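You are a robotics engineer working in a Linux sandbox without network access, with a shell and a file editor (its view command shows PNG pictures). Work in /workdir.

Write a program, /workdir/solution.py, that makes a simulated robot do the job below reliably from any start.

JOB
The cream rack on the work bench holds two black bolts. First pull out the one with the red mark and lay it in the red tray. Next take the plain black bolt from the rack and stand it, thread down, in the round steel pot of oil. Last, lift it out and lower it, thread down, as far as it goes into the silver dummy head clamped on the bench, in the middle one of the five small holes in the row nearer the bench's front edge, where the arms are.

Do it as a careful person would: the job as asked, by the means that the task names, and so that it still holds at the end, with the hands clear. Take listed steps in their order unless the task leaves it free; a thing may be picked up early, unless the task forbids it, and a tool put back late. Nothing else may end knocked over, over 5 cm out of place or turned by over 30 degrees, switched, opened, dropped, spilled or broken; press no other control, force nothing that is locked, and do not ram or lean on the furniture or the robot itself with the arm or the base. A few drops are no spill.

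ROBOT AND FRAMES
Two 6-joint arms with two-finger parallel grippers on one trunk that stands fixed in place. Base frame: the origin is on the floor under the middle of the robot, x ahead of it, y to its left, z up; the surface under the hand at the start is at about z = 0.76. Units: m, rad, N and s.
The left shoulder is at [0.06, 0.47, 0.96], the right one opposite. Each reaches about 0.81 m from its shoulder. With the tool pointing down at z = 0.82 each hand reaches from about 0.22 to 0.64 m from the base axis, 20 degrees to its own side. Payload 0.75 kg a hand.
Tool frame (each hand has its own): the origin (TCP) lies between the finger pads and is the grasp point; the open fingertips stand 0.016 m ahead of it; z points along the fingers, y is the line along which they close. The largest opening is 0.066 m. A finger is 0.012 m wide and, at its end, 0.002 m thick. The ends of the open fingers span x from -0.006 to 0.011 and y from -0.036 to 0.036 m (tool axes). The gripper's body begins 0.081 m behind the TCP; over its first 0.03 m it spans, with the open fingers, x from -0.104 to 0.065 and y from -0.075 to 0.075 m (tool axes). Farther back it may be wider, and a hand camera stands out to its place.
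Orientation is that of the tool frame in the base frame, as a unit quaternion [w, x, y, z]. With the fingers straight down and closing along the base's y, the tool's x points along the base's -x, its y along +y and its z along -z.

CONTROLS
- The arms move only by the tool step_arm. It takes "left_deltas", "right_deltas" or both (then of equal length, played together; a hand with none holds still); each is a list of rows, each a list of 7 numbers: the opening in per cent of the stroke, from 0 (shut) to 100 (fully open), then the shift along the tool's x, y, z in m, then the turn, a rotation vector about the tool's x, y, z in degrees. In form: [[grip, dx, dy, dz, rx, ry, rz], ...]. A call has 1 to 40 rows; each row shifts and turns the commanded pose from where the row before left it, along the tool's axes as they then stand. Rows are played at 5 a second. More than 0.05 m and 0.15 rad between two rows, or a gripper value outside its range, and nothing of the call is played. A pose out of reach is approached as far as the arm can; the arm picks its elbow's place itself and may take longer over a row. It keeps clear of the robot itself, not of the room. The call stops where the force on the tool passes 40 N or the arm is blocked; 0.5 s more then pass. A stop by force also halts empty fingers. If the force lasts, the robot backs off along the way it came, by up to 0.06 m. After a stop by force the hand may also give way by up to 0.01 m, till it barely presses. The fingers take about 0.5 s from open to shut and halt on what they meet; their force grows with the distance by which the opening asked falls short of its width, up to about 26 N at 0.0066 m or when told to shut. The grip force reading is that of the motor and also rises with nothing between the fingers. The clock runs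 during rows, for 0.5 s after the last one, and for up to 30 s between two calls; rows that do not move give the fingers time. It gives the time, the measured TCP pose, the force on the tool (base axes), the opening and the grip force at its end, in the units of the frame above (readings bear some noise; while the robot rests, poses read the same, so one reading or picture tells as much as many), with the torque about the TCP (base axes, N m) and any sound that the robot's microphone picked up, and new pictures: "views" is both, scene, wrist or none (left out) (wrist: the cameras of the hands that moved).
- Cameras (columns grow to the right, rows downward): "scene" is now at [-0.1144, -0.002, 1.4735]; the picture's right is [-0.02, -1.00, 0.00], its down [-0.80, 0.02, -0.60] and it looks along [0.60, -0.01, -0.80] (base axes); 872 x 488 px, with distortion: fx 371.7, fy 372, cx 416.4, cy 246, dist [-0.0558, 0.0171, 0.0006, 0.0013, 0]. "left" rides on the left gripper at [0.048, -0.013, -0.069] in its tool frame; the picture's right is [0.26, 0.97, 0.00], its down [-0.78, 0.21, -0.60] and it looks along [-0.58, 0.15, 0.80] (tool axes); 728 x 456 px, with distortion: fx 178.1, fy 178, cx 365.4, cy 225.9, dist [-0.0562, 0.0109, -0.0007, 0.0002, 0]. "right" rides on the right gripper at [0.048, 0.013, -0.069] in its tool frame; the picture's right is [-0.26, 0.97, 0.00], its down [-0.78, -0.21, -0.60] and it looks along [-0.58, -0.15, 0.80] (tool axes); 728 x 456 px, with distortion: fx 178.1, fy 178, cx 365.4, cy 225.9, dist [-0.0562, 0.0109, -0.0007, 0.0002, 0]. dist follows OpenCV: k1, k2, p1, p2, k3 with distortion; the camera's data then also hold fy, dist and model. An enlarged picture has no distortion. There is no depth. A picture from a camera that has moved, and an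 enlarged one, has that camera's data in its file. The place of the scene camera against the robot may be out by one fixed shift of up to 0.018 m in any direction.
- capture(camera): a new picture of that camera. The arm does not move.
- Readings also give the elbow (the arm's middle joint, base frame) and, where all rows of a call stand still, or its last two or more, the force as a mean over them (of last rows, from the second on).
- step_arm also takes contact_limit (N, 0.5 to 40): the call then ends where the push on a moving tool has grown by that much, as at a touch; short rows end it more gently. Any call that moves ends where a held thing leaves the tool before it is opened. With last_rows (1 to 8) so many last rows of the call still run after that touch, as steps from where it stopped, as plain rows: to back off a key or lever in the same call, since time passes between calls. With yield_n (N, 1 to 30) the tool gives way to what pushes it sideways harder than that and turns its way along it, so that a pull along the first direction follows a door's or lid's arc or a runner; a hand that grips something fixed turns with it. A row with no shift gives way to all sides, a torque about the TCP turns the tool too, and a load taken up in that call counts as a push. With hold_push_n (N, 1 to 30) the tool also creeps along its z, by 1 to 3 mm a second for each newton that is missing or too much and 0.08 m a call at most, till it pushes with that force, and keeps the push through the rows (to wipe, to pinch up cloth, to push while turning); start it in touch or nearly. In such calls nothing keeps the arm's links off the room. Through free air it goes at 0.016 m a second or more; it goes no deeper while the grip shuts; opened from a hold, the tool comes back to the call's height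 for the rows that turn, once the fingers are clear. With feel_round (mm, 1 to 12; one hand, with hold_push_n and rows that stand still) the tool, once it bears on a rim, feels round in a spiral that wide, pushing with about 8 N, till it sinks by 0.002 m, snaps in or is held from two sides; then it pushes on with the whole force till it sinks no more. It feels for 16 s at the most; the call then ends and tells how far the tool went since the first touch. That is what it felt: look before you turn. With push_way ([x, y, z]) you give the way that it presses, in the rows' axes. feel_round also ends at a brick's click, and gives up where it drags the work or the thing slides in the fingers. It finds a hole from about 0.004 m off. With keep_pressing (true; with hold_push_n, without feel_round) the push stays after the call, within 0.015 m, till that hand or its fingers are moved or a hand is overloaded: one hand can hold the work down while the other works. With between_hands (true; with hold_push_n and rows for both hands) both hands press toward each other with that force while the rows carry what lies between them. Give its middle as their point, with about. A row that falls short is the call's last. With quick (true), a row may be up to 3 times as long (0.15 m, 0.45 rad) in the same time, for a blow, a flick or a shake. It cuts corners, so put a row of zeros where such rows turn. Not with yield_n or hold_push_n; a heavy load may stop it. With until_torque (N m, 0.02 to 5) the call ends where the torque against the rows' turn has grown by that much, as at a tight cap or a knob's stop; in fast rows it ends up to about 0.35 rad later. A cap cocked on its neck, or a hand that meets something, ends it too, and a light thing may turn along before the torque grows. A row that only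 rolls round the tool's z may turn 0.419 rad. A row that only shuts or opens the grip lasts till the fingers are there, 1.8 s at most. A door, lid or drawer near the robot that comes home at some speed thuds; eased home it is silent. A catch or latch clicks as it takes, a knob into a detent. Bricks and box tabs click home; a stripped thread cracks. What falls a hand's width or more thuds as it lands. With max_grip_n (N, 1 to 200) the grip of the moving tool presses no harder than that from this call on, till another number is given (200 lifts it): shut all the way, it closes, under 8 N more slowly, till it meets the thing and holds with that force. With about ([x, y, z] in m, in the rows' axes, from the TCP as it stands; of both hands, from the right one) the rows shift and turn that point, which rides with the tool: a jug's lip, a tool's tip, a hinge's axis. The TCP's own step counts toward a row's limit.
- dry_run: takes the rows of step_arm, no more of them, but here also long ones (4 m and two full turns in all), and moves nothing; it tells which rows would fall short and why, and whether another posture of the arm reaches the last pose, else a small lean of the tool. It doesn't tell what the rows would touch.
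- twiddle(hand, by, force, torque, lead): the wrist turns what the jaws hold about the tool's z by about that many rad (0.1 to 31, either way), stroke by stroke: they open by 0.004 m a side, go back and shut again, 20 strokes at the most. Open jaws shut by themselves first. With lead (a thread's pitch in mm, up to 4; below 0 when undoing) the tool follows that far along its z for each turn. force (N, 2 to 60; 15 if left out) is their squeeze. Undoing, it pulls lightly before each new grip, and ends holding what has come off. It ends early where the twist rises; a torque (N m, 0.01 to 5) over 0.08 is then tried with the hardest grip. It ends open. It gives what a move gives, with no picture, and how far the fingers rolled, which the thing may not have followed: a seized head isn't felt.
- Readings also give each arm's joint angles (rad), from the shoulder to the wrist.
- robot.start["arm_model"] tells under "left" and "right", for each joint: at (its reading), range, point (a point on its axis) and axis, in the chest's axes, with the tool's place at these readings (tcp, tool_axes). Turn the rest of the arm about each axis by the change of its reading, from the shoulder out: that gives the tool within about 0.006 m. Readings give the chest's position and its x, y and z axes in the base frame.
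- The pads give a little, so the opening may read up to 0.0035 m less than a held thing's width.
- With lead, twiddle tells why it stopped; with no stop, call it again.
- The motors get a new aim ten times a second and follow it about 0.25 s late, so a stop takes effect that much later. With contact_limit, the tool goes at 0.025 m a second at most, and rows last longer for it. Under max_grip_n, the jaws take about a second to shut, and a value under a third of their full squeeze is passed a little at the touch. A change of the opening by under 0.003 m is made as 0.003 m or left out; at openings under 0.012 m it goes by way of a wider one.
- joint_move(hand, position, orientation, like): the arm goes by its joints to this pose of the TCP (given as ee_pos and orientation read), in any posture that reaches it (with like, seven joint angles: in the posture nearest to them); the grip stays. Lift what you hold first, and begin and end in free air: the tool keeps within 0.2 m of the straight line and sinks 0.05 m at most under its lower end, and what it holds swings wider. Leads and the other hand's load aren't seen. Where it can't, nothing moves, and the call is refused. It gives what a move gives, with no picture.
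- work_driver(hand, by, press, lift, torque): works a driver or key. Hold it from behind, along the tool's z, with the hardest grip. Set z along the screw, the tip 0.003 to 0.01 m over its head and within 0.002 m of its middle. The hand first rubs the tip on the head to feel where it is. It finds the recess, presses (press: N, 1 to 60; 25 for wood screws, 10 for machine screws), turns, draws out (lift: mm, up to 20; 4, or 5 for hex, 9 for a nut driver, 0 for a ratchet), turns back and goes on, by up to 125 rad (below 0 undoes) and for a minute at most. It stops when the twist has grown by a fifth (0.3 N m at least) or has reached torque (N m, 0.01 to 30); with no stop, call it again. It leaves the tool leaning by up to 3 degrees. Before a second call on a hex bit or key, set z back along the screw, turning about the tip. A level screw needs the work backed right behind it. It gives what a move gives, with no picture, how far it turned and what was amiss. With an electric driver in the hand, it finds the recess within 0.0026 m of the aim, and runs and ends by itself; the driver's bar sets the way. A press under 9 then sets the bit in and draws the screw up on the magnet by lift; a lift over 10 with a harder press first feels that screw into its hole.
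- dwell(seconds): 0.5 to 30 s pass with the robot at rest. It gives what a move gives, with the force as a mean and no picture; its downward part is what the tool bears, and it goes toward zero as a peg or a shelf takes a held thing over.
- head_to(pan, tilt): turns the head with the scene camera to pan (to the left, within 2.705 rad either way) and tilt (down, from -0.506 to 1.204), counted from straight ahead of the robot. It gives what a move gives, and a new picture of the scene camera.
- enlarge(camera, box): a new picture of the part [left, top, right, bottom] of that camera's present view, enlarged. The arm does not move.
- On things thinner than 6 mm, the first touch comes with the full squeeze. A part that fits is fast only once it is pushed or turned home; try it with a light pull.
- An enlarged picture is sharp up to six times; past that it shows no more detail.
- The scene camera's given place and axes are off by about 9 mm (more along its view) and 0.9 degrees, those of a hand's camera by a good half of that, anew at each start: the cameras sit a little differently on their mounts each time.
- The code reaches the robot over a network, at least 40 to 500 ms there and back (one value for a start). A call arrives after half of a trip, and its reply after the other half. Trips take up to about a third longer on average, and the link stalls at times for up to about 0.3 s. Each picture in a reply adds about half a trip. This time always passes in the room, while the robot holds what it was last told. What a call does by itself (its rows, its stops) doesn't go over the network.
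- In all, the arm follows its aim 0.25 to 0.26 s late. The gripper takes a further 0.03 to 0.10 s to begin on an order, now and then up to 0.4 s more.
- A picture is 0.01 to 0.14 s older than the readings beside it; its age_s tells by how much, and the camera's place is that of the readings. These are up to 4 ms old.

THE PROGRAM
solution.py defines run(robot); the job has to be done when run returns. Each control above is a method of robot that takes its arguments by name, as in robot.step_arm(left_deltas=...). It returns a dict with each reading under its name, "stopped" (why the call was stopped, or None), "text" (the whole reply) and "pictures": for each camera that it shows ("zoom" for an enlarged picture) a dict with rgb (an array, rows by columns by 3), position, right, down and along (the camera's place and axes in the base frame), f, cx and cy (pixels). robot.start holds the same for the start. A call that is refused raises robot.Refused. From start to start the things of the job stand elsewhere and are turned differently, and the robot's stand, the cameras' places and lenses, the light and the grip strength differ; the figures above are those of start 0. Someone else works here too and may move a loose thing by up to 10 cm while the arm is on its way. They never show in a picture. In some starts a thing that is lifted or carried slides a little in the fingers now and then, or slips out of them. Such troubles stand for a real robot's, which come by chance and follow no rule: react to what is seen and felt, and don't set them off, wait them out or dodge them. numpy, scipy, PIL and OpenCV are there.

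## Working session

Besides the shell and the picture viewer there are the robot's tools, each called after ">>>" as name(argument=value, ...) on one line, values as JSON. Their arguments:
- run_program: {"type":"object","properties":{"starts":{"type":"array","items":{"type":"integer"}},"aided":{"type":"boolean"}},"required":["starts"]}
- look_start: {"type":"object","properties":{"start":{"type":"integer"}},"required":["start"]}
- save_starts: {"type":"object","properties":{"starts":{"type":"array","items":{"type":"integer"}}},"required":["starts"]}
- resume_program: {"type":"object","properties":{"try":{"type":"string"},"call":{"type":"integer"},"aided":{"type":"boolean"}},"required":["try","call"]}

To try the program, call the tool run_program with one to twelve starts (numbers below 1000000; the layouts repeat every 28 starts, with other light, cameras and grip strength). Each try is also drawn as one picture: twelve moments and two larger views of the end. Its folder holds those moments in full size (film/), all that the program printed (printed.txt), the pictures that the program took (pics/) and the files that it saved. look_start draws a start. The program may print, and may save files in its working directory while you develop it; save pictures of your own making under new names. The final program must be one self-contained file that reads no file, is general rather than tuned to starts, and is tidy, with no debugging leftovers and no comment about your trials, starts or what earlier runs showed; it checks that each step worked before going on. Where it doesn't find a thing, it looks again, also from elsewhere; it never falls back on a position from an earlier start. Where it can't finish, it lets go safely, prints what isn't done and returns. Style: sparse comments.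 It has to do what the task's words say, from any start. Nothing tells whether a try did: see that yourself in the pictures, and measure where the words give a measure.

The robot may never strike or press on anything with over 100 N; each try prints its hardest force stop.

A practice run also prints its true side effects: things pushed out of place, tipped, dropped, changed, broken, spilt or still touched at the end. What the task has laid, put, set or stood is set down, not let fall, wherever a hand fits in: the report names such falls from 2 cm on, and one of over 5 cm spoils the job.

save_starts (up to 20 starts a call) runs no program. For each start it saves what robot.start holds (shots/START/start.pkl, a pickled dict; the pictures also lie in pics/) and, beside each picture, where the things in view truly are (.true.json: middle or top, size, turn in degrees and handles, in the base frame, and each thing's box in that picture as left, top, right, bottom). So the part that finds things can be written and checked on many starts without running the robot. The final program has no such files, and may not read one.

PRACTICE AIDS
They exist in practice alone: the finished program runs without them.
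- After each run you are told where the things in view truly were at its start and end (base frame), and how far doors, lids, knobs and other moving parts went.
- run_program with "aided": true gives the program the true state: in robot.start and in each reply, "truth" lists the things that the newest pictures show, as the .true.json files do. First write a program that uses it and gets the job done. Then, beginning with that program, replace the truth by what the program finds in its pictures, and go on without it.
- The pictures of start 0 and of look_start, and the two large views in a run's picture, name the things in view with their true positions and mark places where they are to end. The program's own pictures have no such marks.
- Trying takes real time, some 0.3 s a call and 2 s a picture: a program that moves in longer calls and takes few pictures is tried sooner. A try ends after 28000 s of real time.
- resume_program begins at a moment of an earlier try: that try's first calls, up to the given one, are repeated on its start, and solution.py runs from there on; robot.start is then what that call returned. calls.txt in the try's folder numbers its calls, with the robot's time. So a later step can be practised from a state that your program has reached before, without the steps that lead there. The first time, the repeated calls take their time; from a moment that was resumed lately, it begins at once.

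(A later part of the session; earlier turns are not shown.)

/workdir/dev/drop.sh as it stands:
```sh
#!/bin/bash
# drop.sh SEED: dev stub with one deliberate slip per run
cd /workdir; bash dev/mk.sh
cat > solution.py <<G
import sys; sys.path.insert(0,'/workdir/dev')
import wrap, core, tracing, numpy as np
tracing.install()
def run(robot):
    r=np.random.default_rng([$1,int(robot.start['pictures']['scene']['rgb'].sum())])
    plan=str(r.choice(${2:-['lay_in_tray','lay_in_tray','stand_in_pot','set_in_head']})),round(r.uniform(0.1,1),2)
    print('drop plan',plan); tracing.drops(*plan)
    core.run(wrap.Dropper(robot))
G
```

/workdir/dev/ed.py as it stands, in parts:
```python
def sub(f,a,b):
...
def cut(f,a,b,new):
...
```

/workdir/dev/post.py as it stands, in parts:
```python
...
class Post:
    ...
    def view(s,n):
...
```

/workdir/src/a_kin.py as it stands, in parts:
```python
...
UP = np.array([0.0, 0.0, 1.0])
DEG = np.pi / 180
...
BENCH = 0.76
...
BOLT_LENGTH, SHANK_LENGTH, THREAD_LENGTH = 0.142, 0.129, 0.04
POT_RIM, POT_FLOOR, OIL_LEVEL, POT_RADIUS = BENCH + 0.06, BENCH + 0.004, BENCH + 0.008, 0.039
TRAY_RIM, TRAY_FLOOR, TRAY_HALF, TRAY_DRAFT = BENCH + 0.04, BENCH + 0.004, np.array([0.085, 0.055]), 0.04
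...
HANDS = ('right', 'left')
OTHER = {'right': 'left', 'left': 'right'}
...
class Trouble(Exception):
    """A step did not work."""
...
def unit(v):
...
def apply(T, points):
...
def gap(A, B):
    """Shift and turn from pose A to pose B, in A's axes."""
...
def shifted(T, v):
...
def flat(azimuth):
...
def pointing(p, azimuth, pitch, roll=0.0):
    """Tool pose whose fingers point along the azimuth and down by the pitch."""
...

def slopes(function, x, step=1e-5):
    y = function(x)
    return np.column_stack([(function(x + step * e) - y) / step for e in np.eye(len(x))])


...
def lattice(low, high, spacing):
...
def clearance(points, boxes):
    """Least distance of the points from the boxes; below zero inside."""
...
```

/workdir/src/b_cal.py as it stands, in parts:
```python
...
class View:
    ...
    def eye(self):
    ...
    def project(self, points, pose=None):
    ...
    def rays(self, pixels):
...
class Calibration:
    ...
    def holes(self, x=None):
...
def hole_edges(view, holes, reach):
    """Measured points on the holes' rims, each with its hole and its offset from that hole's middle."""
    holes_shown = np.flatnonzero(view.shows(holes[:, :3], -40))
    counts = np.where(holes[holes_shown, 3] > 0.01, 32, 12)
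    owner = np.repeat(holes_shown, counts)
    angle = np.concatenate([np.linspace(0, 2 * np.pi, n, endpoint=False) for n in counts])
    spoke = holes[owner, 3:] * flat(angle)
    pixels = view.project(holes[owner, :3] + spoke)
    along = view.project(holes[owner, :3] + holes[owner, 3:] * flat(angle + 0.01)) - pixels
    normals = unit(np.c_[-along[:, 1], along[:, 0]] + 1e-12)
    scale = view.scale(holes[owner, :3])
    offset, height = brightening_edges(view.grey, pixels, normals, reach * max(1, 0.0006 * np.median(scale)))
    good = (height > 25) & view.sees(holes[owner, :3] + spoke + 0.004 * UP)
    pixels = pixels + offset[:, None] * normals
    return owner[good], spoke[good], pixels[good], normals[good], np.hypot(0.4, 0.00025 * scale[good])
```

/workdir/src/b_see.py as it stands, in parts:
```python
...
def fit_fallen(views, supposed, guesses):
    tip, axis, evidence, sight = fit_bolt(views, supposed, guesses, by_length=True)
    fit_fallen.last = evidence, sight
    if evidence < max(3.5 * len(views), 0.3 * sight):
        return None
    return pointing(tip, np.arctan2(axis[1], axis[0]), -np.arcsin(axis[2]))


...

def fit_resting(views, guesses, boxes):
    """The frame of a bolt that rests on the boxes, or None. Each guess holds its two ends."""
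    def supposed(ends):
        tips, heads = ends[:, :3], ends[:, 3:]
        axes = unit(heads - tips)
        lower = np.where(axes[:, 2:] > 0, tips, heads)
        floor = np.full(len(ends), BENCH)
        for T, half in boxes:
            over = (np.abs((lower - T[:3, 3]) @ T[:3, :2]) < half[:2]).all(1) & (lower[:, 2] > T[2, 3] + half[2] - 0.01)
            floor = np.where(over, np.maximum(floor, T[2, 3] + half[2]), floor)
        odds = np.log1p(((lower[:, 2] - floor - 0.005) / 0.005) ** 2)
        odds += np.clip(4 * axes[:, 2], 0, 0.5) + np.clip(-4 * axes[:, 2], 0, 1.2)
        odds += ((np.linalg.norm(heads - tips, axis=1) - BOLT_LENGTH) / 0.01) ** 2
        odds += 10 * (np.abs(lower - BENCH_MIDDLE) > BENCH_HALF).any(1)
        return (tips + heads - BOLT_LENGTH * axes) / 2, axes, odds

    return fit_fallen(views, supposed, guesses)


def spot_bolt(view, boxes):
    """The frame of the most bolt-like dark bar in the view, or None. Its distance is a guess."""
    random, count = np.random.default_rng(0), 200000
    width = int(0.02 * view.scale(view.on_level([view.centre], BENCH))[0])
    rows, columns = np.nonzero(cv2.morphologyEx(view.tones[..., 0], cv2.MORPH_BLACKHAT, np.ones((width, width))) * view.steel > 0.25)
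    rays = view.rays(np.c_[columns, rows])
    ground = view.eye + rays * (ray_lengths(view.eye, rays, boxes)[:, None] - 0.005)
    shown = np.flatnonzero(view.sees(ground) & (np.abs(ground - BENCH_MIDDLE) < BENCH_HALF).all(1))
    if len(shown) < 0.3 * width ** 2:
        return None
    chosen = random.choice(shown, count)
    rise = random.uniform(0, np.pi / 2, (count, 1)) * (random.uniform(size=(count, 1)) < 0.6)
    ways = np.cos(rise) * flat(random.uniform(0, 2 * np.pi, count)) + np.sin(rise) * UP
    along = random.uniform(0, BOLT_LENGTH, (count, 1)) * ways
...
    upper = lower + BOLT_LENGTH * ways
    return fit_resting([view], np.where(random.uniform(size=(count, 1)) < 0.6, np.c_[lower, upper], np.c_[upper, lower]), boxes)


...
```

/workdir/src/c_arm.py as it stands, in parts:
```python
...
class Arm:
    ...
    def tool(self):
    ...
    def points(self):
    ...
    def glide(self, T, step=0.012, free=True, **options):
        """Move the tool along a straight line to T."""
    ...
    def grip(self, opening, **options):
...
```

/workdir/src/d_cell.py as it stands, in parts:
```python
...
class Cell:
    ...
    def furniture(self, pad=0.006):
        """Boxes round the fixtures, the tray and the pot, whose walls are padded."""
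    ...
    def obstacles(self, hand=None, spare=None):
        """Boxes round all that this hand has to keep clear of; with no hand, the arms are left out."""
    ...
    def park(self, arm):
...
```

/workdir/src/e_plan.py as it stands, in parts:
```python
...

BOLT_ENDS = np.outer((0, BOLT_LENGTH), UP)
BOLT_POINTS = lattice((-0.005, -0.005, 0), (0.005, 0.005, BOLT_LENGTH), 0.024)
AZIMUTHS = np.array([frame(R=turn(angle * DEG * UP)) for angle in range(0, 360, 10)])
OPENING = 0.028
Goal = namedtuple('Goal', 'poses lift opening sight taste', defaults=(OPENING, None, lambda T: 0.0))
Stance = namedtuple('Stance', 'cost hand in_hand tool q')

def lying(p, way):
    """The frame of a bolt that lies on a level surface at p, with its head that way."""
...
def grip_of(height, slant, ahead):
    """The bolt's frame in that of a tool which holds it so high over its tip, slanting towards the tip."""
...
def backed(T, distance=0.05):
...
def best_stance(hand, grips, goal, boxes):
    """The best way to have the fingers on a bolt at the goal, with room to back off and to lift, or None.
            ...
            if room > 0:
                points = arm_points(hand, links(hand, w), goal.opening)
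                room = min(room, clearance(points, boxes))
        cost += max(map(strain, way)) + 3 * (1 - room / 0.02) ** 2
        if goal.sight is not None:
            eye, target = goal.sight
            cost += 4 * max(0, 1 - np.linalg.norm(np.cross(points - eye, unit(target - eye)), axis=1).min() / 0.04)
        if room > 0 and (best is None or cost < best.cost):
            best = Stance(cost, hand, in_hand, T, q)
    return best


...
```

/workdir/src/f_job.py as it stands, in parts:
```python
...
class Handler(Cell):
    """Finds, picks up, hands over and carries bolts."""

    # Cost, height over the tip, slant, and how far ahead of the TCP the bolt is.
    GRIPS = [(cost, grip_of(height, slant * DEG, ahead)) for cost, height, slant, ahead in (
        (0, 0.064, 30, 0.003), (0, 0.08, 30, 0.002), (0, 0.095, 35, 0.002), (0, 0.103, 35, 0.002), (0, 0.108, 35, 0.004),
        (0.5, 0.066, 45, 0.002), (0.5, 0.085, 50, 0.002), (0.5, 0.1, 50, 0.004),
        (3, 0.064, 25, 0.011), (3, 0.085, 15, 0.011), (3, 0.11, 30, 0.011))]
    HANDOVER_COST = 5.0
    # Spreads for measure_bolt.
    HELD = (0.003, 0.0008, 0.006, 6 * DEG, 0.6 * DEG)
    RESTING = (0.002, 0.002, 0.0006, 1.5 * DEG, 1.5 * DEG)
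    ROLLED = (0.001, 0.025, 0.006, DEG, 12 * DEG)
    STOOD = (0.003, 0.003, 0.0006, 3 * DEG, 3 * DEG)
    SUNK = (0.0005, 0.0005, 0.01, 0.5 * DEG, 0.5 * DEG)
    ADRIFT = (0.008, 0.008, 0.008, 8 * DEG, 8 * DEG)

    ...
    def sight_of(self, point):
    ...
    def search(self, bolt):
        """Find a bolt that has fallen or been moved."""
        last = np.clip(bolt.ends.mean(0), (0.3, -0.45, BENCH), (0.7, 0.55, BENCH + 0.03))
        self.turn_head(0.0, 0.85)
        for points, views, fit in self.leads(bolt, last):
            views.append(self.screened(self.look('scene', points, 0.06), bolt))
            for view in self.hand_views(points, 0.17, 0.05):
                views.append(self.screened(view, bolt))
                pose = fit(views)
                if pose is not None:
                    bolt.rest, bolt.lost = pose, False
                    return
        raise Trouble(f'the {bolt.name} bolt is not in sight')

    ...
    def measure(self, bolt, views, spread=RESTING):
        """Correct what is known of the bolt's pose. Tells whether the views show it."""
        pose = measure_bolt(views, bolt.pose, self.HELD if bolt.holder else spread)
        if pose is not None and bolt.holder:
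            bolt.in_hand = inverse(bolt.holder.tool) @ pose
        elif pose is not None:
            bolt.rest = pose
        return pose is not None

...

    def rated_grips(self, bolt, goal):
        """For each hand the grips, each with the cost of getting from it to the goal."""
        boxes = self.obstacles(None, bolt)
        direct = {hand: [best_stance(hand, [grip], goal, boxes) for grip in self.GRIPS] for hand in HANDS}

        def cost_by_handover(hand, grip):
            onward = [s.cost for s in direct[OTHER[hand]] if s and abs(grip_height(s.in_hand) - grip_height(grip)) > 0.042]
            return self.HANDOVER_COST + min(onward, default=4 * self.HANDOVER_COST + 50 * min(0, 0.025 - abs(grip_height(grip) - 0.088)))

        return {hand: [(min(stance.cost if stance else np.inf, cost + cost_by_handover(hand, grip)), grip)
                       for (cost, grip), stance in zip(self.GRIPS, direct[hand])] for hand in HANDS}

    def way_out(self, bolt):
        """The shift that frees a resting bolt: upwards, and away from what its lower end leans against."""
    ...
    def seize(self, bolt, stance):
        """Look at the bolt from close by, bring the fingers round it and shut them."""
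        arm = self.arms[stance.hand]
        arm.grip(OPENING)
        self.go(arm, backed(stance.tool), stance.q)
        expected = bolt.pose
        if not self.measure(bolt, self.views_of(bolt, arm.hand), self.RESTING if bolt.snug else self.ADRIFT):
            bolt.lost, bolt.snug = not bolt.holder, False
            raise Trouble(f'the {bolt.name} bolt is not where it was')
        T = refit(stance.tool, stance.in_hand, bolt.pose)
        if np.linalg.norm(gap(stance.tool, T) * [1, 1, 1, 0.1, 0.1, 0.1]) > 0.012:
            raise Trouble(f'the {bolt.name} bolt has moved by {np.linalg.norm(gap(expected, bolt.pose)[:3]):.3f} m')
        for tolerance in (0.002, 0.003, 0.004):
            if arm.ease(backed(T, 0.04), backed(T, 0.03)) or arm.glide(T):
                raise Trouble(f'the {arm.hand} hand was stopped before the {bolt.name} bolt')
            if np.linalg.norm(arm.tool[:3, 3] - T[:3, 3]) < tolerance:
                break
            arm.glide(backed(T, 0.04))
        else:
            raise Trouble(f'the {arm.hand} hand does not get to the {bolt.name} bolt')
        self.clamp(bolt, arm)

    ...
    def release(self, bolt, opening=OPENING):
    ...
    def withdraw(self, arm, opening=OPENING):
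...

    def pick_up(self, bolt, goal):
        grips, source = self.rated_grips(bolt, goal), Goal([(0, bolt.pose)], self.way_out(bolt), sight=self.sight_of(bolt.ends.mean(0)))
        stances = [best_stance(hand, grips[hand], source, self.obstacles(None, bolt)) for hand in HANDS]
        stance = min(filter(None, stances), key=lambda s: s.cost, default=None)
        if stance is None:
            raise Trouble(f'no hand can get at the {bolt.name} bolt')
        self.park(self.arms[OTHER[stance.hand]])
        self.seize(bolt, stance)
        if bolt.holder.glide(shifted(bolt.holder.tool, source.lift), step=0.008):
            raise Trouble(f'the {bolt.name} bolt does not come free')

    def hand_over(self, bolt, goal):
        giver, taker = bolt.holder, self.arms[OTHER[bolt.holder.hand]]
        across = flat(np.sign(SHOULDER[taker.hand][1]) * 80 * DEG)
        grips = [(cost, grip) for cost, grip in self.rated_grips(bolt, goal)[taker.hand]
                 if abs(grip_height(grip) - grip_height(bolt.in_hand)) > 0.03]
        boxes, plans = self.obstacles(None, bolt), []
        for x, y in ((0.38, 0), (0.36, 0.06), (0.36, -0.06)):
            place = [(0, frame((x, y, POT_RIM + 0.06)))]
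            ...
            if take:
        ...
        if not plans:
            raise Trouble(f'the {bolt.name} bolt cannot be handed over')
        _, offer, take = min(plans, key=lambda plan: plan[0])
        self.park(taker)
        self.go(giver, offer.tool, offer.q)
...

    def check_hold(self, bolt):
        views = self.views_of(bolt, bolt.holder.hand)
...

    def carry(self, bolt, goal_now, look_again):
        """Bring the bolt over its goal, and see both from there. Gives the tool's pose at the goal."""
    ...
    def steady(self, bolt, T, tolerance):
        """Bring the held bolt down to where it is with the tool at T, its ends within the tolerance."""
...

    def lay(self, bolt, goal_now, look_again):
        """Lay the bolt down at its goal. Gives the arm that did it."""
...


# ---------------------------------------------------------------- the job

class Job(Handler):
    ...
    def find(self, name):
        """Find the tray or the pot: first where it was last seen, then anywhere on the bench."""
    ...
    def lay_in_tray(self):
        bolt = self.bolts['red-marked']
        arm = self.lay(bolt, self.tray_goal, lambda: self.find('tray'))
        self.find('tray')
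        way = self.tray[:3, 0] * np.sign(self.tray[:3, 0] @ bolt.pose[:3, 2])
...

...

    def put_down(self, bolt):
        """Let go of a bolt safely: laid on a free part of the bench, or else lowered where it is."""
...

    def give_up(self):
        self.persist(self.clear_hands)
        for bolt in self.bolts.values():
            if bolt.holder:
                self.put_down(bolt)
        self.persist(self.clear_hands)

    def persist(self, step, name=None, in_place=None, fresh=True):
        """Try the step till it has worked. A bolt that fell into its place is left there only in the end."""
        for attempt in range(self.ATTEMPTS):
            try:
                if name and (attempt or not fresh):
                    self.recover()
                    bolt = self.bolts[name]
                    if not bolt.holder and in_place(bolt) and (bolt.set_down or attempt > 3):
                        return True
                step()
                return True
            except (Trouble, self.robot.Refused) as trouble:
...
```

View /workdir/tmp/m.png

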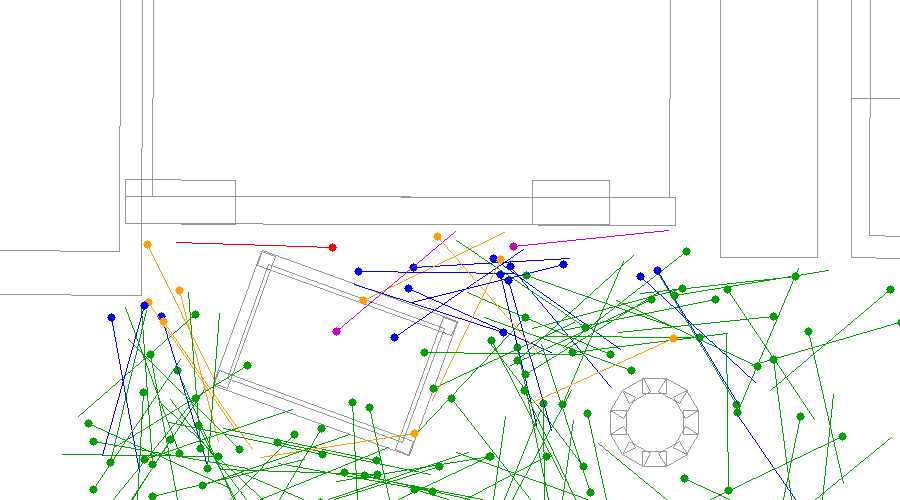

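```bash
cd /workdir/dev && python3 - <<'F'
from ed import *
sub('b_see.py','''        floor = np.full(len(ends), BENCH)
        for T, half in boxes:
            over = (np.abs((lower - T[:3, 3]) @ T[:3, :2]) < half[:2]).all(1) & (lower[:, 2] > T[2, 3] + half[2] - 0.01)
            floor = np.where(over, np.maximum(floor, T[2, 3] + half[2]), floor)
        odds = np.log1p(((lower[:, 2] - floor - 0.005) / 0.005) ** 2)
''','''        odds = np.log1p(((lower[:, 2] - floor_under(lower, boxes) - 0.005) / 0.005) ** 2)
''')
sub('b_see.py','''def fit_resting(views''','''def floor_under(points, boxes):
    floor = np.full(len(points), BENCH)
    for T, half in boxes:
        top = T[2, 3] + half[2]
        over = (np.abs((points - T[:3, 3]) @ T[:3, :2]) < half[:2]).all(1) & (points[:, 2] > top - 0.01)
        floor = np.where(over, np.maximum(floor, top), floor)
    return floor


def settled(pose, eye, boxes):
    """The frame of a bolt that nearly lies flat, moved along the rays from the eye till it does."""
    ends = apply(pose, BOLT_ENDS)
    levels = floor_under(ends.mean(0, keepdims=True), boxes) + (0.0047, 0.0095)
    if np.abs(ends[:, 2] - levels).max() > 0.011:
        return pose
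    tip, head = eye + (ends - eye) * ((levels - eye[2]) / (ends[:, 2] - eye[2]))[:, None]
    return along((tip + head - BOLT_LENGTH * unit(head - tip)) / 2, unit(head - tip))


def fit_resting(views''')
sub('b_see.py','''    return pointing(tip, np.arctan2(axis[1], axis[0]), -np.arcsin(axis[2]))
''','''    return along(tip, axis)
''')
sub('b_see.py','''    along = random.uniform(0, BOLT_LENGTH, (count, 1)) * ways
    height = np.where(random.uniform(size=count) < 0.6, BENCH + 0.005, ground[chosen, 2]) + along[:, 2]
    lower = view.eye + rays[chosen] * ((height - view.eye[2]) / rays[chosen, 2])[:, None] - along
''','''    part = random.uniform(0, BOLT_LENGTH, (count, 1)) * ways
    height = np.where(random.uniform(size=count) < 0.6, BENCH + 0.005, ground[chosen, 2]) + part[:, 2]
    lower = view.eye + rays[chosen] * ((height - view.eye[2]) / rays[chosen, 2])[:, None] - part
''')
sub('b_cal.py','''    along = view.project(holes[owner, :3] + holes[owner, 3:] * flat(angle + 0.01)) - pixels
    normals = unit(np.c_[-along[:, 1], along[:, 0]] + 1e-12)
''','''    tangents = view.project(holes[owner, :3] + holes[owner, 3:] * flat(angle + 0.01)) - pixels
    normals = unit(np.c_[-tangents[:, 1], tangents[:, 0]] + 1e-12)
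''')
sub('a_kin.py','''def slopes(function''','''def along(p, axis):
    return pointing(p, np.arctan2(axis[1], axis[0]), -np.arcsin(axis[2]))


def slopes(function''')
sub('e_plan.py','BOLT_ENDS = np.outer((0, BOLT_LENGTH), UP)\n','')
sub('a_kin.py','POT_RIM, POT_FLOOR,','BOLT_ENDS = np.outer((0, BOLT_LENGTH), UP)\nPOT_RIM, POT_FLOOR,')
sub('e_plan.py',"'cost hand in_hand tool q')","'cost hand in_hand tool q opening')")
sub('e_plan.py',"Stance(cost, hand, in_hand, T, q)","Stance(cost, hand, in_hand, T, q, goal.opening)")
sub('f_job.py','''(0.5, 0.085, 50, 0.002), (0.5, 0.1, 50, 0.004),
        (3, 0.064, 25, 0.011), (3, 0.085, 15, 0.011), (3, 0.11, 30, 0.011))]
''','''(0.5, 0.085, 50, 0.002), (0.5, 0.1, 50, 0.004))]
    TIP_GRIPS = [(cost + 2 * (height < 0.05), grip_of(height, slant * DEG, 0.012))
                 for height in (0.035, 0.06, 0.085, 0.11) for cost, slant in ((0, 30), (1, 10), (8, -15), (8, -40))]
''')
sub('f_job.py','''            bolt.rest = pose
        return pose is not None''','''            bolt.rest = settled(pose, views[-1].eye, self.furniture(0))
        return pose is not None''')
sub('f_job.py','bolt.rest, bolt.lost = pose, False','bolt.rest, bolt.lost = settled(pose, view.eye, self.furniture(0)), False')
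sub('f_job.py','''    def rated_grips(self, bolt, goal):
        """For each hand the grips, each with the cost of getting from it to the goal."""
        boxes = self.obstacles(None, bolt)
        direct = {hand: [best_stance(hand, [grip], goal, boxes) for grip in self.GRIPS] for hand in HANDS}
''','''    def rated_grips(self, bolt, goal, grips):
        """For each hand the grips, each with the cost of getting from it to the goal."""
        boxes = self.obstacles(None, bolt)
        direct = {hand: [best_stance(hand, [grip], goal, boxes) for grip in grips] for hand in HANDS}
''')
sub('f_job.py','in zip(self.GRIPS, direct[hand])]','in zip(grips, direct[hand])]')
sub('f_job.py','''        arm.grip(OPENING)
        self.go(arm, backed(stance.tool)''','''        arm.grip(stance.opening)
        self.go(arm, backed(stance.tool)''')
sub('f_job.py','''            if np.linalg.norm(arm.tool[:3, 3] - T[:3, 3]) < tolerance:
''','''            if np.linalg.norm(gap(T, arm.tool)[:3] * [1, 1, 0.7]) < tolerance:
''')
cut('f_job.py','    def pick_up(self, bolt, goal):','        self.park(self.arms[OTHER[stance.hand]])','''    def pick_up(self, bolt, goal):
        """Take a resting bolt: well within the fingers if there is room, else by their tips, which may brush its floor."""
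        for grips, opening, brush in ((self.GRIPS, OPENING, 0), (self.TIP_GRIPS, 0.02, 0.002), (self.TIP_GRIPS, 0.017, 0.005)):
            source = Goal([(0, bolt.pose)], self.way_out(bolt), opening, self.sight_of(bolt.ends.mean(0)))
            boxes = [(shifted(T, -brush * UP), half) for T, half in self.obstacles(None, bolt)]
            stances = [best_stance(hand, rated, source, boxes) for hand, rated in self.rated_grips(bolt, goal, grips).items()]
            stance = min(filter(None, stances), key=lambda s: s.cost, default=None)
            if stance:
                break
        else:
            raise Trouble(f'no hand can get at the {bolt.name} bolt')
''')
sub('f_job.py','self.rated_grips(bolt, goal)[taker.hand]','self.rated_grips(bolt, goal, self.GRIPS)[taker.hand]')
sub('f_job.py','''            raise Trouble(f'the {bolt.name} bolt cannot be handed over')
''','''            return self.set_aside(bolt)
''')
sub('f_job.py','''    def check_hold(self, bolt):''','''    def set_aside(self, bolt):
        """Lay the held bolt on a free part of the bench."""
        arm, boxes = bolt.holder, self.obstacles(None, bolt)
        spots = [lying(p, flat(way * DEG)) for p in lattice((0.29, -0.35, BENCH), (0.37, 0.35, BENCH), 0.1) for way in range(0, 360, 60)]
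        rooms = [clearance(apply(T, BOLT_POINTS), boxes[1:]) for T in spots]
        poses = [(100 * max(0.05 - room, 0), shifted(T, rise * UP)) for T, room in zip(spots, rooms) if room > 0.02 for rise in (0.004,)]
        stance = best_stance(arm.hand, [(0, bolt.in_hand)], Goal(poses, 0.05 * UP, 0.018), boxes)
        if stance is None:
            raise Trouble(f'there is no place to lay the {bolt.name} bolt aside')
        self.park(self.arms[OTHER[arm.hand]])
        self.go(arm, shifted(stance.tool, 0.05 * UP), stance.q)
        self.lower(bolt, stance.tool)

    def check_hold(self, bolt):''')
cut('f_job.py','    def lay(self, bolt, goal_now, look_again):','# ---------------------------------------------------------------- the job','''    def lower(self, bolt, T):
        """Lay the bolt down with the tool at T, and leave it."""
        arm = bolt.holder
        self.steady(bolt, shifted(T, 0.04 * UP), 0.0025)
        if arm.glide(T, step=0.008) or np.linalg.norm(arm.tool[:3, 3] - T[:3, 3]) > 0.006:
            raise Trouble(f'the {bolt.name} bolt does not go down to its place')
        self.release(bolt, 0.018)
        self.withdraw(arm, 0.018)
        arm.glide(shifted(arm.tool, 0.04 * UP))


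''')
sub('f_job.py','''        arm = self.lay(bolt, self.tray_goal, lambda: self.find('tray'))
''','''        T = self.carry(bolt, self.tray_goal, lambda: self.find('tray'))
        arm = bolt.holder
        self.lower(bolt, T)
''')
cut('f_job.py','    def put_down(self, bolt):','    def persist(','''    def give_up(self):
        """Let go of what is held: on a free part of the bench, or else lowered where it is."""
        self.persist(self.clear_hands)
        for arm in self.arms.values():
            with contextlib.suppress(Trouble):
                if arm.held:
                    self.set_aside(arm.held)
            with contextlib.suppress(Trouble):
                while arm.held:
                    room = clearance(np.vstack([arm.points(), apply(arm.held.pose, BOLT_POINTS)]), self.furniture(0))
                    height = arm.tool[2, 3]
                    if room < 0.004 or arm.glide(shifted(arm.tool, -room * UP), step=0.008) or arm.tool[2, 3] > height - 0.001:
                        break
            if arm.held:
                self.release(arm.held, 0.018)
        self.persist(self.clear_hands)

''')
sub('f_job.py','''shifted(T, rise * UP)) for T, room in zip(spots, rooms) if room > 0.02 for rise in (0.004,)]''','''shifted(T, 0.006 * UP)) for T, room in zip(spots, rooms) if room > 0.02]''')
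F
cd .. && bash dev/drop.sh 1 && python3 -c "
import sys; sys.path.insert(0,'dev'); import core"
```

```text
(no output)
```

>>> run_program(starts=[18,21,22,23,24,25], aided=true)

```text
start 18: the program ran to its end; ended at 574 s after 262 calls; force stops 0; side effects: none; picture: runs/029_start18/film.png
truly, at the start (base frame, m): red-marked reject bolt middle [0.55, -0.262, 0.837], turned 48.0 degrees; reject tray top [0.367, 0.067, 0.764], turned -71.0 degrees; head bolt middle [0.5, -0.218, 0.837], turned -90.0 degrees; steel oil pot middle [0.353, -0.182, 0.79], turned -35.0 degrees; red parts tray middle [0.367, 0.067, 0.78], turned -71.0 degrees; black run-in button middle [0.515, -0.353, 0.836], slid to -0.0 (shut 0.0, open 0.004); green run-out button middle [0.515, -0.413, 0.836], slid to -0.0 (shut 0.0, open 0.004); dummy head on the bench middle [0.63, 0.083, 0.843], turned -90.0 degrees; bolt rack middle [0.6, -0.24, 0.79], turned -90.0 degrees; probe tool zero button middle [0.518, 0.453, 1.016], slid to -0.0 (shut 0.0, open 0.004); main switch middle [0.655, -0.383, 0.844], turned to 90.0 degrees (shut 0.0, open 90.0); right seat foot middle [0.52, 0.441, 0.89], slid to -0.0 (shut 0.0, open 0.003); probe tool slide switch middle [0.518, 0.497, 1.016], slid to 0.0 (shut 0.0, open 0.012)
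truly, at the end (base frame, m): red-marked reject bolt middle [0.359, 0.065, 0.771], turned 17.0 degrees; reject tray top [0.357, 0.066, 0.764], turned -75.0 degrees; head bolt middle [0.583, 0.095, 0.843], turned 131.0 degrees; steel oil pot middle [0.354, -0.181, 0.79], turned -35.0 degrees; probe tool zero button middle [0.518, 0.453, 1.016], slid to -0.0 (shut 0.0, open 0.004); probe tool slide switch middle [0.518, 0.497, 1.016], slid to 0.0 (shut 0.0, open 0.012); right seat foot middle [0.52, 0.441, 0.89], slid to -0.0 (shut 0.0, open 0.003); multi-probe tool middle [0.531, 0.585, 0.973], turned -90.0 degrees; green run-out button middle [0.515, -0.413, 0.836], slid to -0.0 (shut 0.0, open 0.004); fourth probe middle [0.52, 0.489, 0.845], slid to -0.0 (shut 0.0, open 0.014); black run-in button middle [0.515, -0.353, 0.836], slid to -0.0 (shut 0.0, open 0.004); third probe middle [0.52, 0.585, 0.845], slid to -0.0 (shut 0.0, open 0.014); second probe middle [0.52, 0.681, 0.845], slid to -0.0 (shut 0.0, open 0.014); main switch middle [0.655, -0.383, 0.844], turned to 90.0 degrees (shut 0.0, open 90.0)
truly, parts that move: black run-in button slides from 0 (shut) to 4 (open) mm: -0 at the start, -0 to -0 on the way, -0 at the end; green run-out button slides from 0 (shut) to 4 (open) mm: -0 at the start, -0 to -0 on the way, -0 at the end; probe tool zero button slides from 0 (shut) to 4 (open) mm: -0 at the start, -0 to -0 on the way, -0 at the end; main switch turns from 0 (shut) to 90 (open) degrees: 90 at the start, 90 to 90 on the way, 90 at the end; right seat foot slides from 0 (shut) to 3 (open) mm: -0 at the start, -0 to -0 on the way, -0 at the end; probe tool slide switch slides from 0 (shut) to 12 (open) mm: 0 at the start, 0 to 0 on the way, 0 at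 the end; fourth probe slides from 0 (shut) to 14 (open) mm: -0 at the start, -0 to -0 on the way, -0 at the end; third probe slides from 0 (shut) to 14 (open) mm: -0 at the start, -0 to -0 on the way, -0 at the end
drop plan ('lay_in_tray', 0.58)
Trouble: the red-marked bolt slipped out of the right hand
Trouble: the plain bolt does not show where it was let go
Done

start 21: the program ran to its end; ended at 453 s after 238 calls; force stops 0; side effects: none; picture: runs/029_start21/film.png
truly, at the start (base frame, m): red-marked reject bolt middle [0.55, -0.312, 0.837], turned 48.0 degrees; reject tray top [0.388, 0.104, 0.764], turned -110.0 degrees; head bolt middle [0.5, -0.268, 0.837], turned -90.0 degrees; steel oil pot middle [0.325, -0.186, 0.79], turned 145.0 degrees; black run-in button middle [0.515, -0.402, 0.836], slid to -0.0 (shut 0.0, open 0.004); red parts tray middle [0.388, 0.104, 0.78], turned -110.0 degrees; green run-out button middle [0.515, -0.462, 0.836], slid to -0.0 (shut 0.0, open 0.004); bolt rack middle [0.6, -0.29, 0.79], turned -90.0 degrees; dummy head on the bench middle [0.63, 0.033, 0.843], turned -90.0 degrees; main switch middle [0.655, -0.432, 0.844], turned to 90.0 degrees (shut 0.0, open 90.0); probe tool zero button middle [0.518, 0.403, 1.016], slid to -0.0 (shut 0.0, open 0.004); red emergency stop button middle [0.75, -0.432, 0.857], slid to 0.0 (shut 0.0, open 0.008); probe tool slide switch middle [0.518, 0.447, 1.016], slid to 0.0 (shut 0.0, open 0.012)
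truly, at the end (base frame, m): red-marked reject bolt middle [0.383, 0.106, 0.771], turned -12.0 degrees; reject tray top [0.388, 0.104, 0.764], turned -110.0 degrees; head bolt middle [0.582, 0.046, 0.843], turned 160.0 degrees; steel oil pot middle [0.325, -0.186, 0.79], turned 145.0 degrees; probe tool zero button middle [0.518, 0.403, 1.016], slid to -0.0 (shut 0.0, open 0.004); probe tool slide switch middle [0.518, 0.447, 1.016], slid to 0.0 (shut 0.0, open 0.012); multi-probe tool middle [0.531, 0.535, 0.973], turned -90.0 degrees; fourth probe middle [0.52, 0.439, 0.845], slid to -0.0 (shut 0.0, open 0.014); black run-in button middle [0.515, -0.402, 0.836], slid to -0.0 (shut 0.0, open 0.004); green run-out button middle [0.515, -0.462, 0.836], slid to -0.0 (shut 0.0, open 0.004); third probe middle [0.52, 0.535, 0.845], slid to -0.0 (shut 0.0, open 0.014); second probe middle [0.52, 0.631, 0.845], slid to -0.0 (shut 0.0, open 0.014); main switch middle [0.655, -0.432, 0.844], turned to 90.0 degrees (shut 0.0, open 90.0)
truly, parts that move: black run-in button slides from 0 (shut) to 4 (open) mm: -0 at the start, -0 to -0 on the way, -0 at the end; green run-out button slides from 0 (shut) to 4 (open) mm: -0 at the start, -0 to -0 on the way, -0 at the end; main switch turns from 0 (shut) to 90 (open) degrees: 90 at the start, 90 to 90 on the way, 90 at the end; probe tool zero button slides from 0 (shut) to 4 (open) mm: -0 at the start, -0 to -0 on the way, -0 at the end; red emergency stop button slides from 0 (shut) to 8 (open) mm: 0 at the start, 0 to 0 on the way, 0 at the end; probe tool slide switch slides from 0 (shut) to 12 (open) mm: 0 at the start, 0 to 0 on the way, 0 at the end; fourth probe slides from 0 (shut) to 14 (open) mm: -0 at the start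, -0 to -0 on the way, -0 at the end; third probe slides from 0 (shut) to 14 (open) mm: -0 at the start, -0 to -0 on the way, -0 at the end
drop plan ('stand_in_pot', 0.22)
Trouble: the plain bolt slipped out of the right hand
Done

start 22: the program ran to its end; ended at 708 s after 377 calls; force stops 0; side effects: none; picture: runs/029_start22/film.png
truly, at the start (base frame, m): red-marked reject bolt middle [0.55, -0.312, 0.837], turned 48.0 degrees; reject tray top [0.33, 0.201, 0.764], turned 156.0 degrees; head bolt middle [0.5, -0.268, 0.837], turned -90.0 degrees; steel oil pot middle [0.394, -0.263, 0.79], turned -162.0 degrees; red parts tray middle [0.33, 0.201, 0.78], turned 156.0 degrees; black run-in button middle [0.515, -0.402, 0.836], slid to -0.0 (shut 0.0, open 0.004); green run-out button middle [0.515, -0.462, 0.836], slid to -0.0 (shut 0.0, open 0.004); dummy head on the bench middle [0.63, 0.033, 0.843], turned -90.0 degrees; fifth probe middle [0.52, 0.343, 0.845], slid to -0.0 (shut 0.0, open 0.014); bolt rack middle [0.6, -0.29, 0.79], turned -90.0 degrees; probe tool zero button middle [0.518, 0.403, 1.016], slid to -0.0 (shut 0.0, open 0.004); right seat foot middle [0.52, 0.391, 0.89], slid to -0.0 (shut 0.0, open 0.003); main switch middle [0.655, -0.432, 0.844], turned to 90.0 degrees (shut 0.0, open 90.0); probe tool slide switch middle [0.518, 0.447, 1.016], slid to 0.0 (shut 0.0, open 0.012)
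truly, at the end (base frame, m): red-marked reject bolt middle [0.327, 0.205, 0.771], turned 68.0 degrees; reject tray top [0.33, 0.201, 0.764], turned 156.0 degrees; head bolt middle [0.583, 0.046, 0.843], turned -167.0 degrees; steel oil pot middle [0.393, -0.263, 0.79], turned -162.0 degrees; probe tool zero button middle [0.518, 0.403, 1.016], slid to -0.0 (shut 0.0, open 0.004); probe tool slide switch middle [0.518, 0.447, 1.016], slid to 0.0 (shut 0.0, open 0.012); multi-probe tool middle [0.531, 0.535, 0.973], turned -90.0 degrees; right seat foot middle [0.52, 0.391, 0.89], slid to -0.0 (shut 0.0, open 0.003); fourth probe middle [0.52, 0.439, 0.845], slid to -0.0 (shut 0.0, open 0.014); black run-in button middle [0.515, -0.402, 0.836], slid to -0.0 (shut 0.0, open 0.004); green run-out button middle [0.515, -0.462, 0.836], slid to -0.0 (shut 0.0, open 0.004); third probe middle [0.52, 0.535, 0.845], slid to -0.0 (shut 0.0, open 0.014); red parts tray middle [0.33, 0.201, 0.78], turned 156.0 degrees; second probe middle [0.52, 0.631, 0.845], slid to -0.0 (shut 0.0, open 0.014); left seat foot middle [0.52, 0.679, 0.89], slid to -0.0 (shut 0.0, open 0.003); main switch middle [0.655, -0.432, 0.844], turned to 90.0 degrees (shut 0.0, open 90.0)
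truly, parts that move: black run-in button slides from 0 (shut) to 4 (open) mm: -0 at the start, -0 to -0 on the way, -0 at the end; green run-out button slides from 0 (shut) to 4 (open) mm: -0 at the start, -0 to -0 on the way, -0 at the end; fifth probe slides from 0 (shut) to 14 (open) mm: -0 at the start, -0 to -0 on the way, -0 at the end; probe tool zero button slides from 0 (shut) to 4 (open) mm: -0 at the start, -0 to -0 on the way, -0 at the end; right seat foot slides from 0 (shut) to 3 (open) mm: -0 at the start, -0 to -0 on the way, -0 at the end; main switch turns from 0 (shut) to 90 (open) degrees: 90 at the start, 90 to 90 on the way, 90 at the end; probe tool slide switch slides from 0 (shut) to 12 (open) mm: 0 at the start, 0 to 0 on the way, 0 at the end; fourth probe slides from 0 (shut) to 14 (open) mm: -0 at the start, -0 to -0 on the way, -0 at the end
drop plan ('stand_in_pot', 0.66)
Trouble: the plain bolt slipped out of the right hand
Trouble: the plain bolt has moved by 0.029 m
Trouble: the plain bolt has moved by 0.028 m
Trouble: the pot is not in sight
Trouble: the right hand does not get to the plain bolt
Trouble: the plain bolt slipped out of the right hand
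Done

start 23: the program ran to its end; ended at 487 s after 228 calls; force stops 0; side effects: none; picture: runs/029_start23/film.png
truly, at the start (base frame, m): red-marked reject bolt middle [0.55, -0.212, 0.837], turned 48.0 degrees; reject tray top [0.304, 0.179, 0.764], turned 108.0 degrees; head bolt middle [0.5, -0.168, 0.837], turned -90.0 degrees; steel oil pot middle [0.39, -0.123, 0.79], turned 22.0 degrees; red parts tray middle [0.304, 0.179, 0.78], turned 108.0 degrees; dummy head on the bench middle [0.63, 0.133, 0.843], turned -90.0 degrees; black run-in button middle [0.515, -0.302, 0.836], slid to -0.0 (shut 0.0, open 0.004); green run-out button middle [0.515, -0.362, 0.836], slid to -0.0 (shut 0.0, open 0.004); bolt rack middle [0.6, -0.19, 0.79], turned -90.0 degrees; main switch middle [0.655, -0.332, 0.844], turned to 90.0 degrees (shut 0.0, open 90.0)
truly, at the end (base frame, m): red-marked reject bolt middle [0.335, 0.196, 0.771], turned 26.0 degrees; reject tray top [0.304, 0.179, 0.764], turned 108.0 degrees; head bolt middle [0.582, 0.145, 0.843], turned -119.0 degrees; steel oil pot middle [0.386, -0.122, 0.79], turned 23.0 degrees; probe tool zero button middle [0.518, 0.503, 1.016], slid to -0.0 (shut 0.0, open 0.004); probe tool slide switch middle [0.518, 0.547, 1.016], slid to 0.0 (shut 0.0, open 0.012); right seat foot middle [0.52, 0.491, 0.89], slid to -0.0 (shut 0.0, open 0.003); multi-probe tool middle [0.531, 0.635, 0.973], turned -90.0 degrees; green run-out button middle [0.515, -0.362, 0.836], slid to -0.0 (shut 0.0, open 0.004); fourth probe middle [0.52, 0.539, 0.845], slid to -0.0 (shut 0.0, open 0.014); black run-in button middle [0.515, -0.302, 0.836], slid to -0.0 (shut 0.0, open 0.004); third probe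 middle [0.52, 0.635, 0.845], slid to -0.0 (shut 0.0, open 0.014); red parts tray middle [0.304, 0.179, 0.78], turned 108.0 degrees
truly, parts that move: black run-in button slides from 0 (shut) to 4 (open) mm: -0 at the start, -0 to -0 on the way, -0 at the end; green run-out button slides from 0 (shut) to 4 (open) mm: -0 at the start, -0 to -0 on the way, -0 at the end; main switch turns from 0 (shut) to 90 (open) degrees: 90 at the start, 90 to 90 on the way, 90 at the end; probe tool slide switch slides from 0 (shut) to 12 (open) mm: 0 at the start, 0 to 0 on the way, 0 at the end; right seat foot slides from 0 (shut) to 3 (open) mm: -0 at the start, -0 to -0 on the way, -0 at the end; fourth probe slides from 0 (shut) to 14 (open) mm: -0 at the start, -0 to -0 on the way, -0 at the end; third probe slides from 0 (shut) to 14 (open) mm: -0 at the start, -0 to -0 on the way, -0 at the end; probe tool zero button slides from 0 (shut) to 4 (open) mm: -0 at the start, -0 to -0 on the way, -0 at the end
drop plan ('stand_in_pot', 0.9)
Trouble: the plain bolt slipped out of the right hand
Done

start 24: the program ran to its end; ended at 1241 s after 639 calls; force stops 0; side effects: none; picture: runs/029_start24/film.png
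truly, at the start (base frame, m): red-marked reject bolt middle [0.55, -0.312, 0.837], turned 48.0 degrees; reject tray top [0.369, 0.063, 0.764], turned 59.0 degrees; head bolt middle [0.5, -0.268, 0.837], turned -90.0 degrees; steel oil pot middle [0.283, -0.151, 0.79], turned -1.0 degrees; red parts tray middle [0.369, 0.063, 0.78], turned 59.0 degrees; black run-in button middle [0.515, -0.402, 0.836], slid to -0.0 (shut 0.0, open 0.004); green run-out button middle [0.515, -0.462, 0.836], slid to -0.0 (shut 0.0, open 0.004); dummy head on the bench middle [0.63, 0.033, 0.843], turned -90.0 degrees; bolt rack middle [0.6, -0.29, 0.79], turned -90.0 degrees; probe tool zero button middle [0.518, 0.403, 1.016], slid to -0.0 (shut 0.0, open 0.004); right seat foot middle [0.52, 0.391, 0.89], slid to -0.0 (shut 0.0, open 0.003)
truly, at the end (base frame, m): red-marked reject bolt middle [0.371, 0.067, 0.771], turned 169.0 degrees; reject tray top [0.369, 0.063, 0.764], turned 59.0 degrees; head bolt middle [0.582, 0.045, 0.843], turned 70.0 degrees; steel oil pot middle [0.282, -0.156, 0.79], turned -3.0 degrees; dummy head on the bench front row third hole top [0.583, 0.045, 0.772], turned -90.0 degrees; probe tool zero button middle [0.518, 0.403, 1.016], slid to -0.0 (shut 0.0, open 0.004); probe tool slide switch middle [0.518, 0.447, 1.016], slid to 0.0 (shut 0.0, open 0.012); multi-probe tool middle [0.531, 0.535, 0.973], turned -90.0 degrees; right seat foot middle [0.52, 0.391, 0.89], slid to -0.0 (shut 0.0, open 0.003); black run-in button middle [0.515, -0.402, 0.836], slid to -0.0 (shut 0.0, open 0.004); fourth probe middle [0.52, 0.439, 0.845], slid to -0.0 (shut 0.0, open 0.014); green run-out button middle [0.515, -0.462, 0.836], slid to -0.0 (shut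 0.0, open 0.004); third probe middle [0.52, 0.535, 0.845], slid to -0.0 (shut 0.0, open 0.014); second probe middle [0.52, 0.631, 0.845], slid to -0.0 (shut 0.0, open 0.014); main switch middle [0.655, -0.432, 0.844], turned to 90.0 degrees (shut 0.0, open 90.0)
truly, parts that move: black run-in button slides from 0 (shut) to 4 (open) mm: -0 at the start, -0 to -0 on the way, -0 at the end; green run-out button slides from 0 (shut) to 4 (open) mm: -0 at the start, -0 to -0 on the way, -0 at the end; probe tool zero button slides from 0 (shut) to 4 (open) mm: -0 at the start, -0 to -0 on the way, -0 at the end; right seat foot slides from 0 (shut) to 3 (open) mm: -0 at the start, -0 to -0 on the way, -0 at the end; main switch turns from 0 (shut) to 90 (open) degrees: 90 at the start, 90 to 90 on the way, 90 at the end; probe tool slide switch slides from 0 (shut) to 12 (open) mm: 0 at the start, 0 to 0 on the way, 0 at the end; fourth probe slides from 0 (shut) to 14 (open) mm: -0 at the start, -0 to -0 on the way, -0 at the end; third probe slides from 0 (shut) to 14 (open) mm: -0 at the start, -0 to -0 on the way, -0 at the end
drop plan ('set_in_head', 0.17)
Trouble: the plain bolt slipped out of the left hand
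Trouble: the right hand did not close on the shank of the plain bolt
Trouble: the plain bolt cannot be brought to its place
Trouble: the plain bolt cannot be brought to its place
Done

start 25: the program ran to its end; ended at 531 s after 254 calls; force stops 0; side effects: none; picture: runs/029_start25/film.png
truly, at the start (base frame, m): red-marked reject bolt middle [0.55, -0.312, 0.837], turned 48.0 degrees; reject tray top [0.338, 0.206, 0.764], turned 107.0 degrees; head bolt middle [0.5, -0.268, 0.837], turned -90.0 degrees; steel oil pot middle [0.402, -0.108, 0.79], turned -11.0 degrees; red parts tray middle [0.338, 0.206, 0.78], turned 107.0 degrees; black run-in button middle [0.515, -0.402, 0.836], slid to -0.0 (shut 0.0, open 0.004); dummy head on the bench middle [0.63, 0.033, 0.843], turned -90.0 degrees; green run-out button middle [0.515, -0.462, 0.836], slid to -0.0 (shut 0.0, open 0.004); bolt rack middle [0.6, -0.29, 0.79], turned -90.0 degrees; fifth probe middle [0.52, 0.343, 0.845], slid to -0.0 (shut 0.0, open 0.014); probe tool zero button middle [0.518, 0.403, 1.016], slid to -0.0 (shut 0.0, open 0.004); right seat foot middle [0.52, 0.391, 0.89], slid to -0.0 (shut 0.0, open 0.003); probe tool slide switch middle [0.518, 0.447, 1.016], slid to 0.0 (shut 0.0, open 0.012); main switch middle [0.655, -0.432, 0.844], turned to 90.0 degrees (shut 0.0, open 90.0); fourth probe middle [0.52, 0.439, 0.845], slid to -0.0 (shut 0.0, open 0.014)
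truly, at the end (base frame, m): red-marked reject bolt middle [0.337, 0.209, 0.771], turned 19.0 degrees; reject tray top [0.338, 0.206, 0.764], turned 107.0 degrees; head bolt middle [0.582, 0.045, 0.843], turned 45.0 degrees; steel oil pot middle [0.403, -0.109, 0.79], turned -12.0 degrees; probe tool zero button middle [0.518, 0.403, 1.016], slid to -0.0 (shut 0.0, open 0.004); probe tool slide switch middle [0.518, 0.447, 1.016], slid to 0.0 (shut 0.0, open 0.012); multi-probe tool middle [0.531, 0.535, 0.973], turned -90.0 degrees; right seat foot middle [0.52, 0.391, 0.89], slid to -0.0 (shut 0.0, open 0.003); fourth probe middle [0.52, 0.439, 0.845], slid to -0.0 (shut 0.0, open 0.014); black run-in button middle [0.515, -0.402, 0.836], slid to -0.0 (shut 0.0, open 0.004); green run-out button middle [0.515, -0.462, 0.836], slid to -0.0 (shut 0.0, open 0.004); third probe middle [0.52, 0.535, 0.845], slid to -0.0 (shut 0.0, open 0.014); red parts tray middle [0.338, 0.206, 0.78], turned 107.0 degrees; second probe middle [0.52, 0.631, 0.845], slid to -0.0 (shut 0.0, open 0.014); left seat foot middle [0.52, 0.679, 0.89], slid to -0.0 (shut 0.0, open 0.003); main switch middle [0.655, -0.432, 0.844], turned to 90.0 degrees (shut 0.0, open 90.0)
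truly, parts that move: black run-in button slides from 0 (shut) to 4 (open) mm: -0 at the start, -0 to -0 on the way, -0 at the end; green run-out button slides from 0 (shut) to 4 (open) mm: -0 at the start, -0 to -0 on the way, -0 at the end; fifth probe slides from 0 (shut) to 14 (open) mm: -0 at the start, -0 to -0 on the way, -0 at the end; probe tool zero button slides from 0 (shut) to 4 (open) mm: -0 at the start, -0 to -0 on the way, -0 at the end; right seat foot slides from 0 (shut) to 3 (open) mm: -0 at the start, -0 to -0 on the way, -0 at the end; probe tool slide switch slides from 0 (shut) to 12 (open) mm: 0 at the start, 0 to 0 on the way, 0 at the end; main switch turns from 0 (shut) to 90 (open) degrees: 90 at the start, 90 to 90 on the way, 90 at the end; fourth probe slides from 0 (shut) to 14 (open) mm: -0 at the start, -0 to -0 on the way, -0 at the end
drop plan ('stand_in_pot', 0.93)
Trouble: the plain bolt slipped out of the right hand
Done
```

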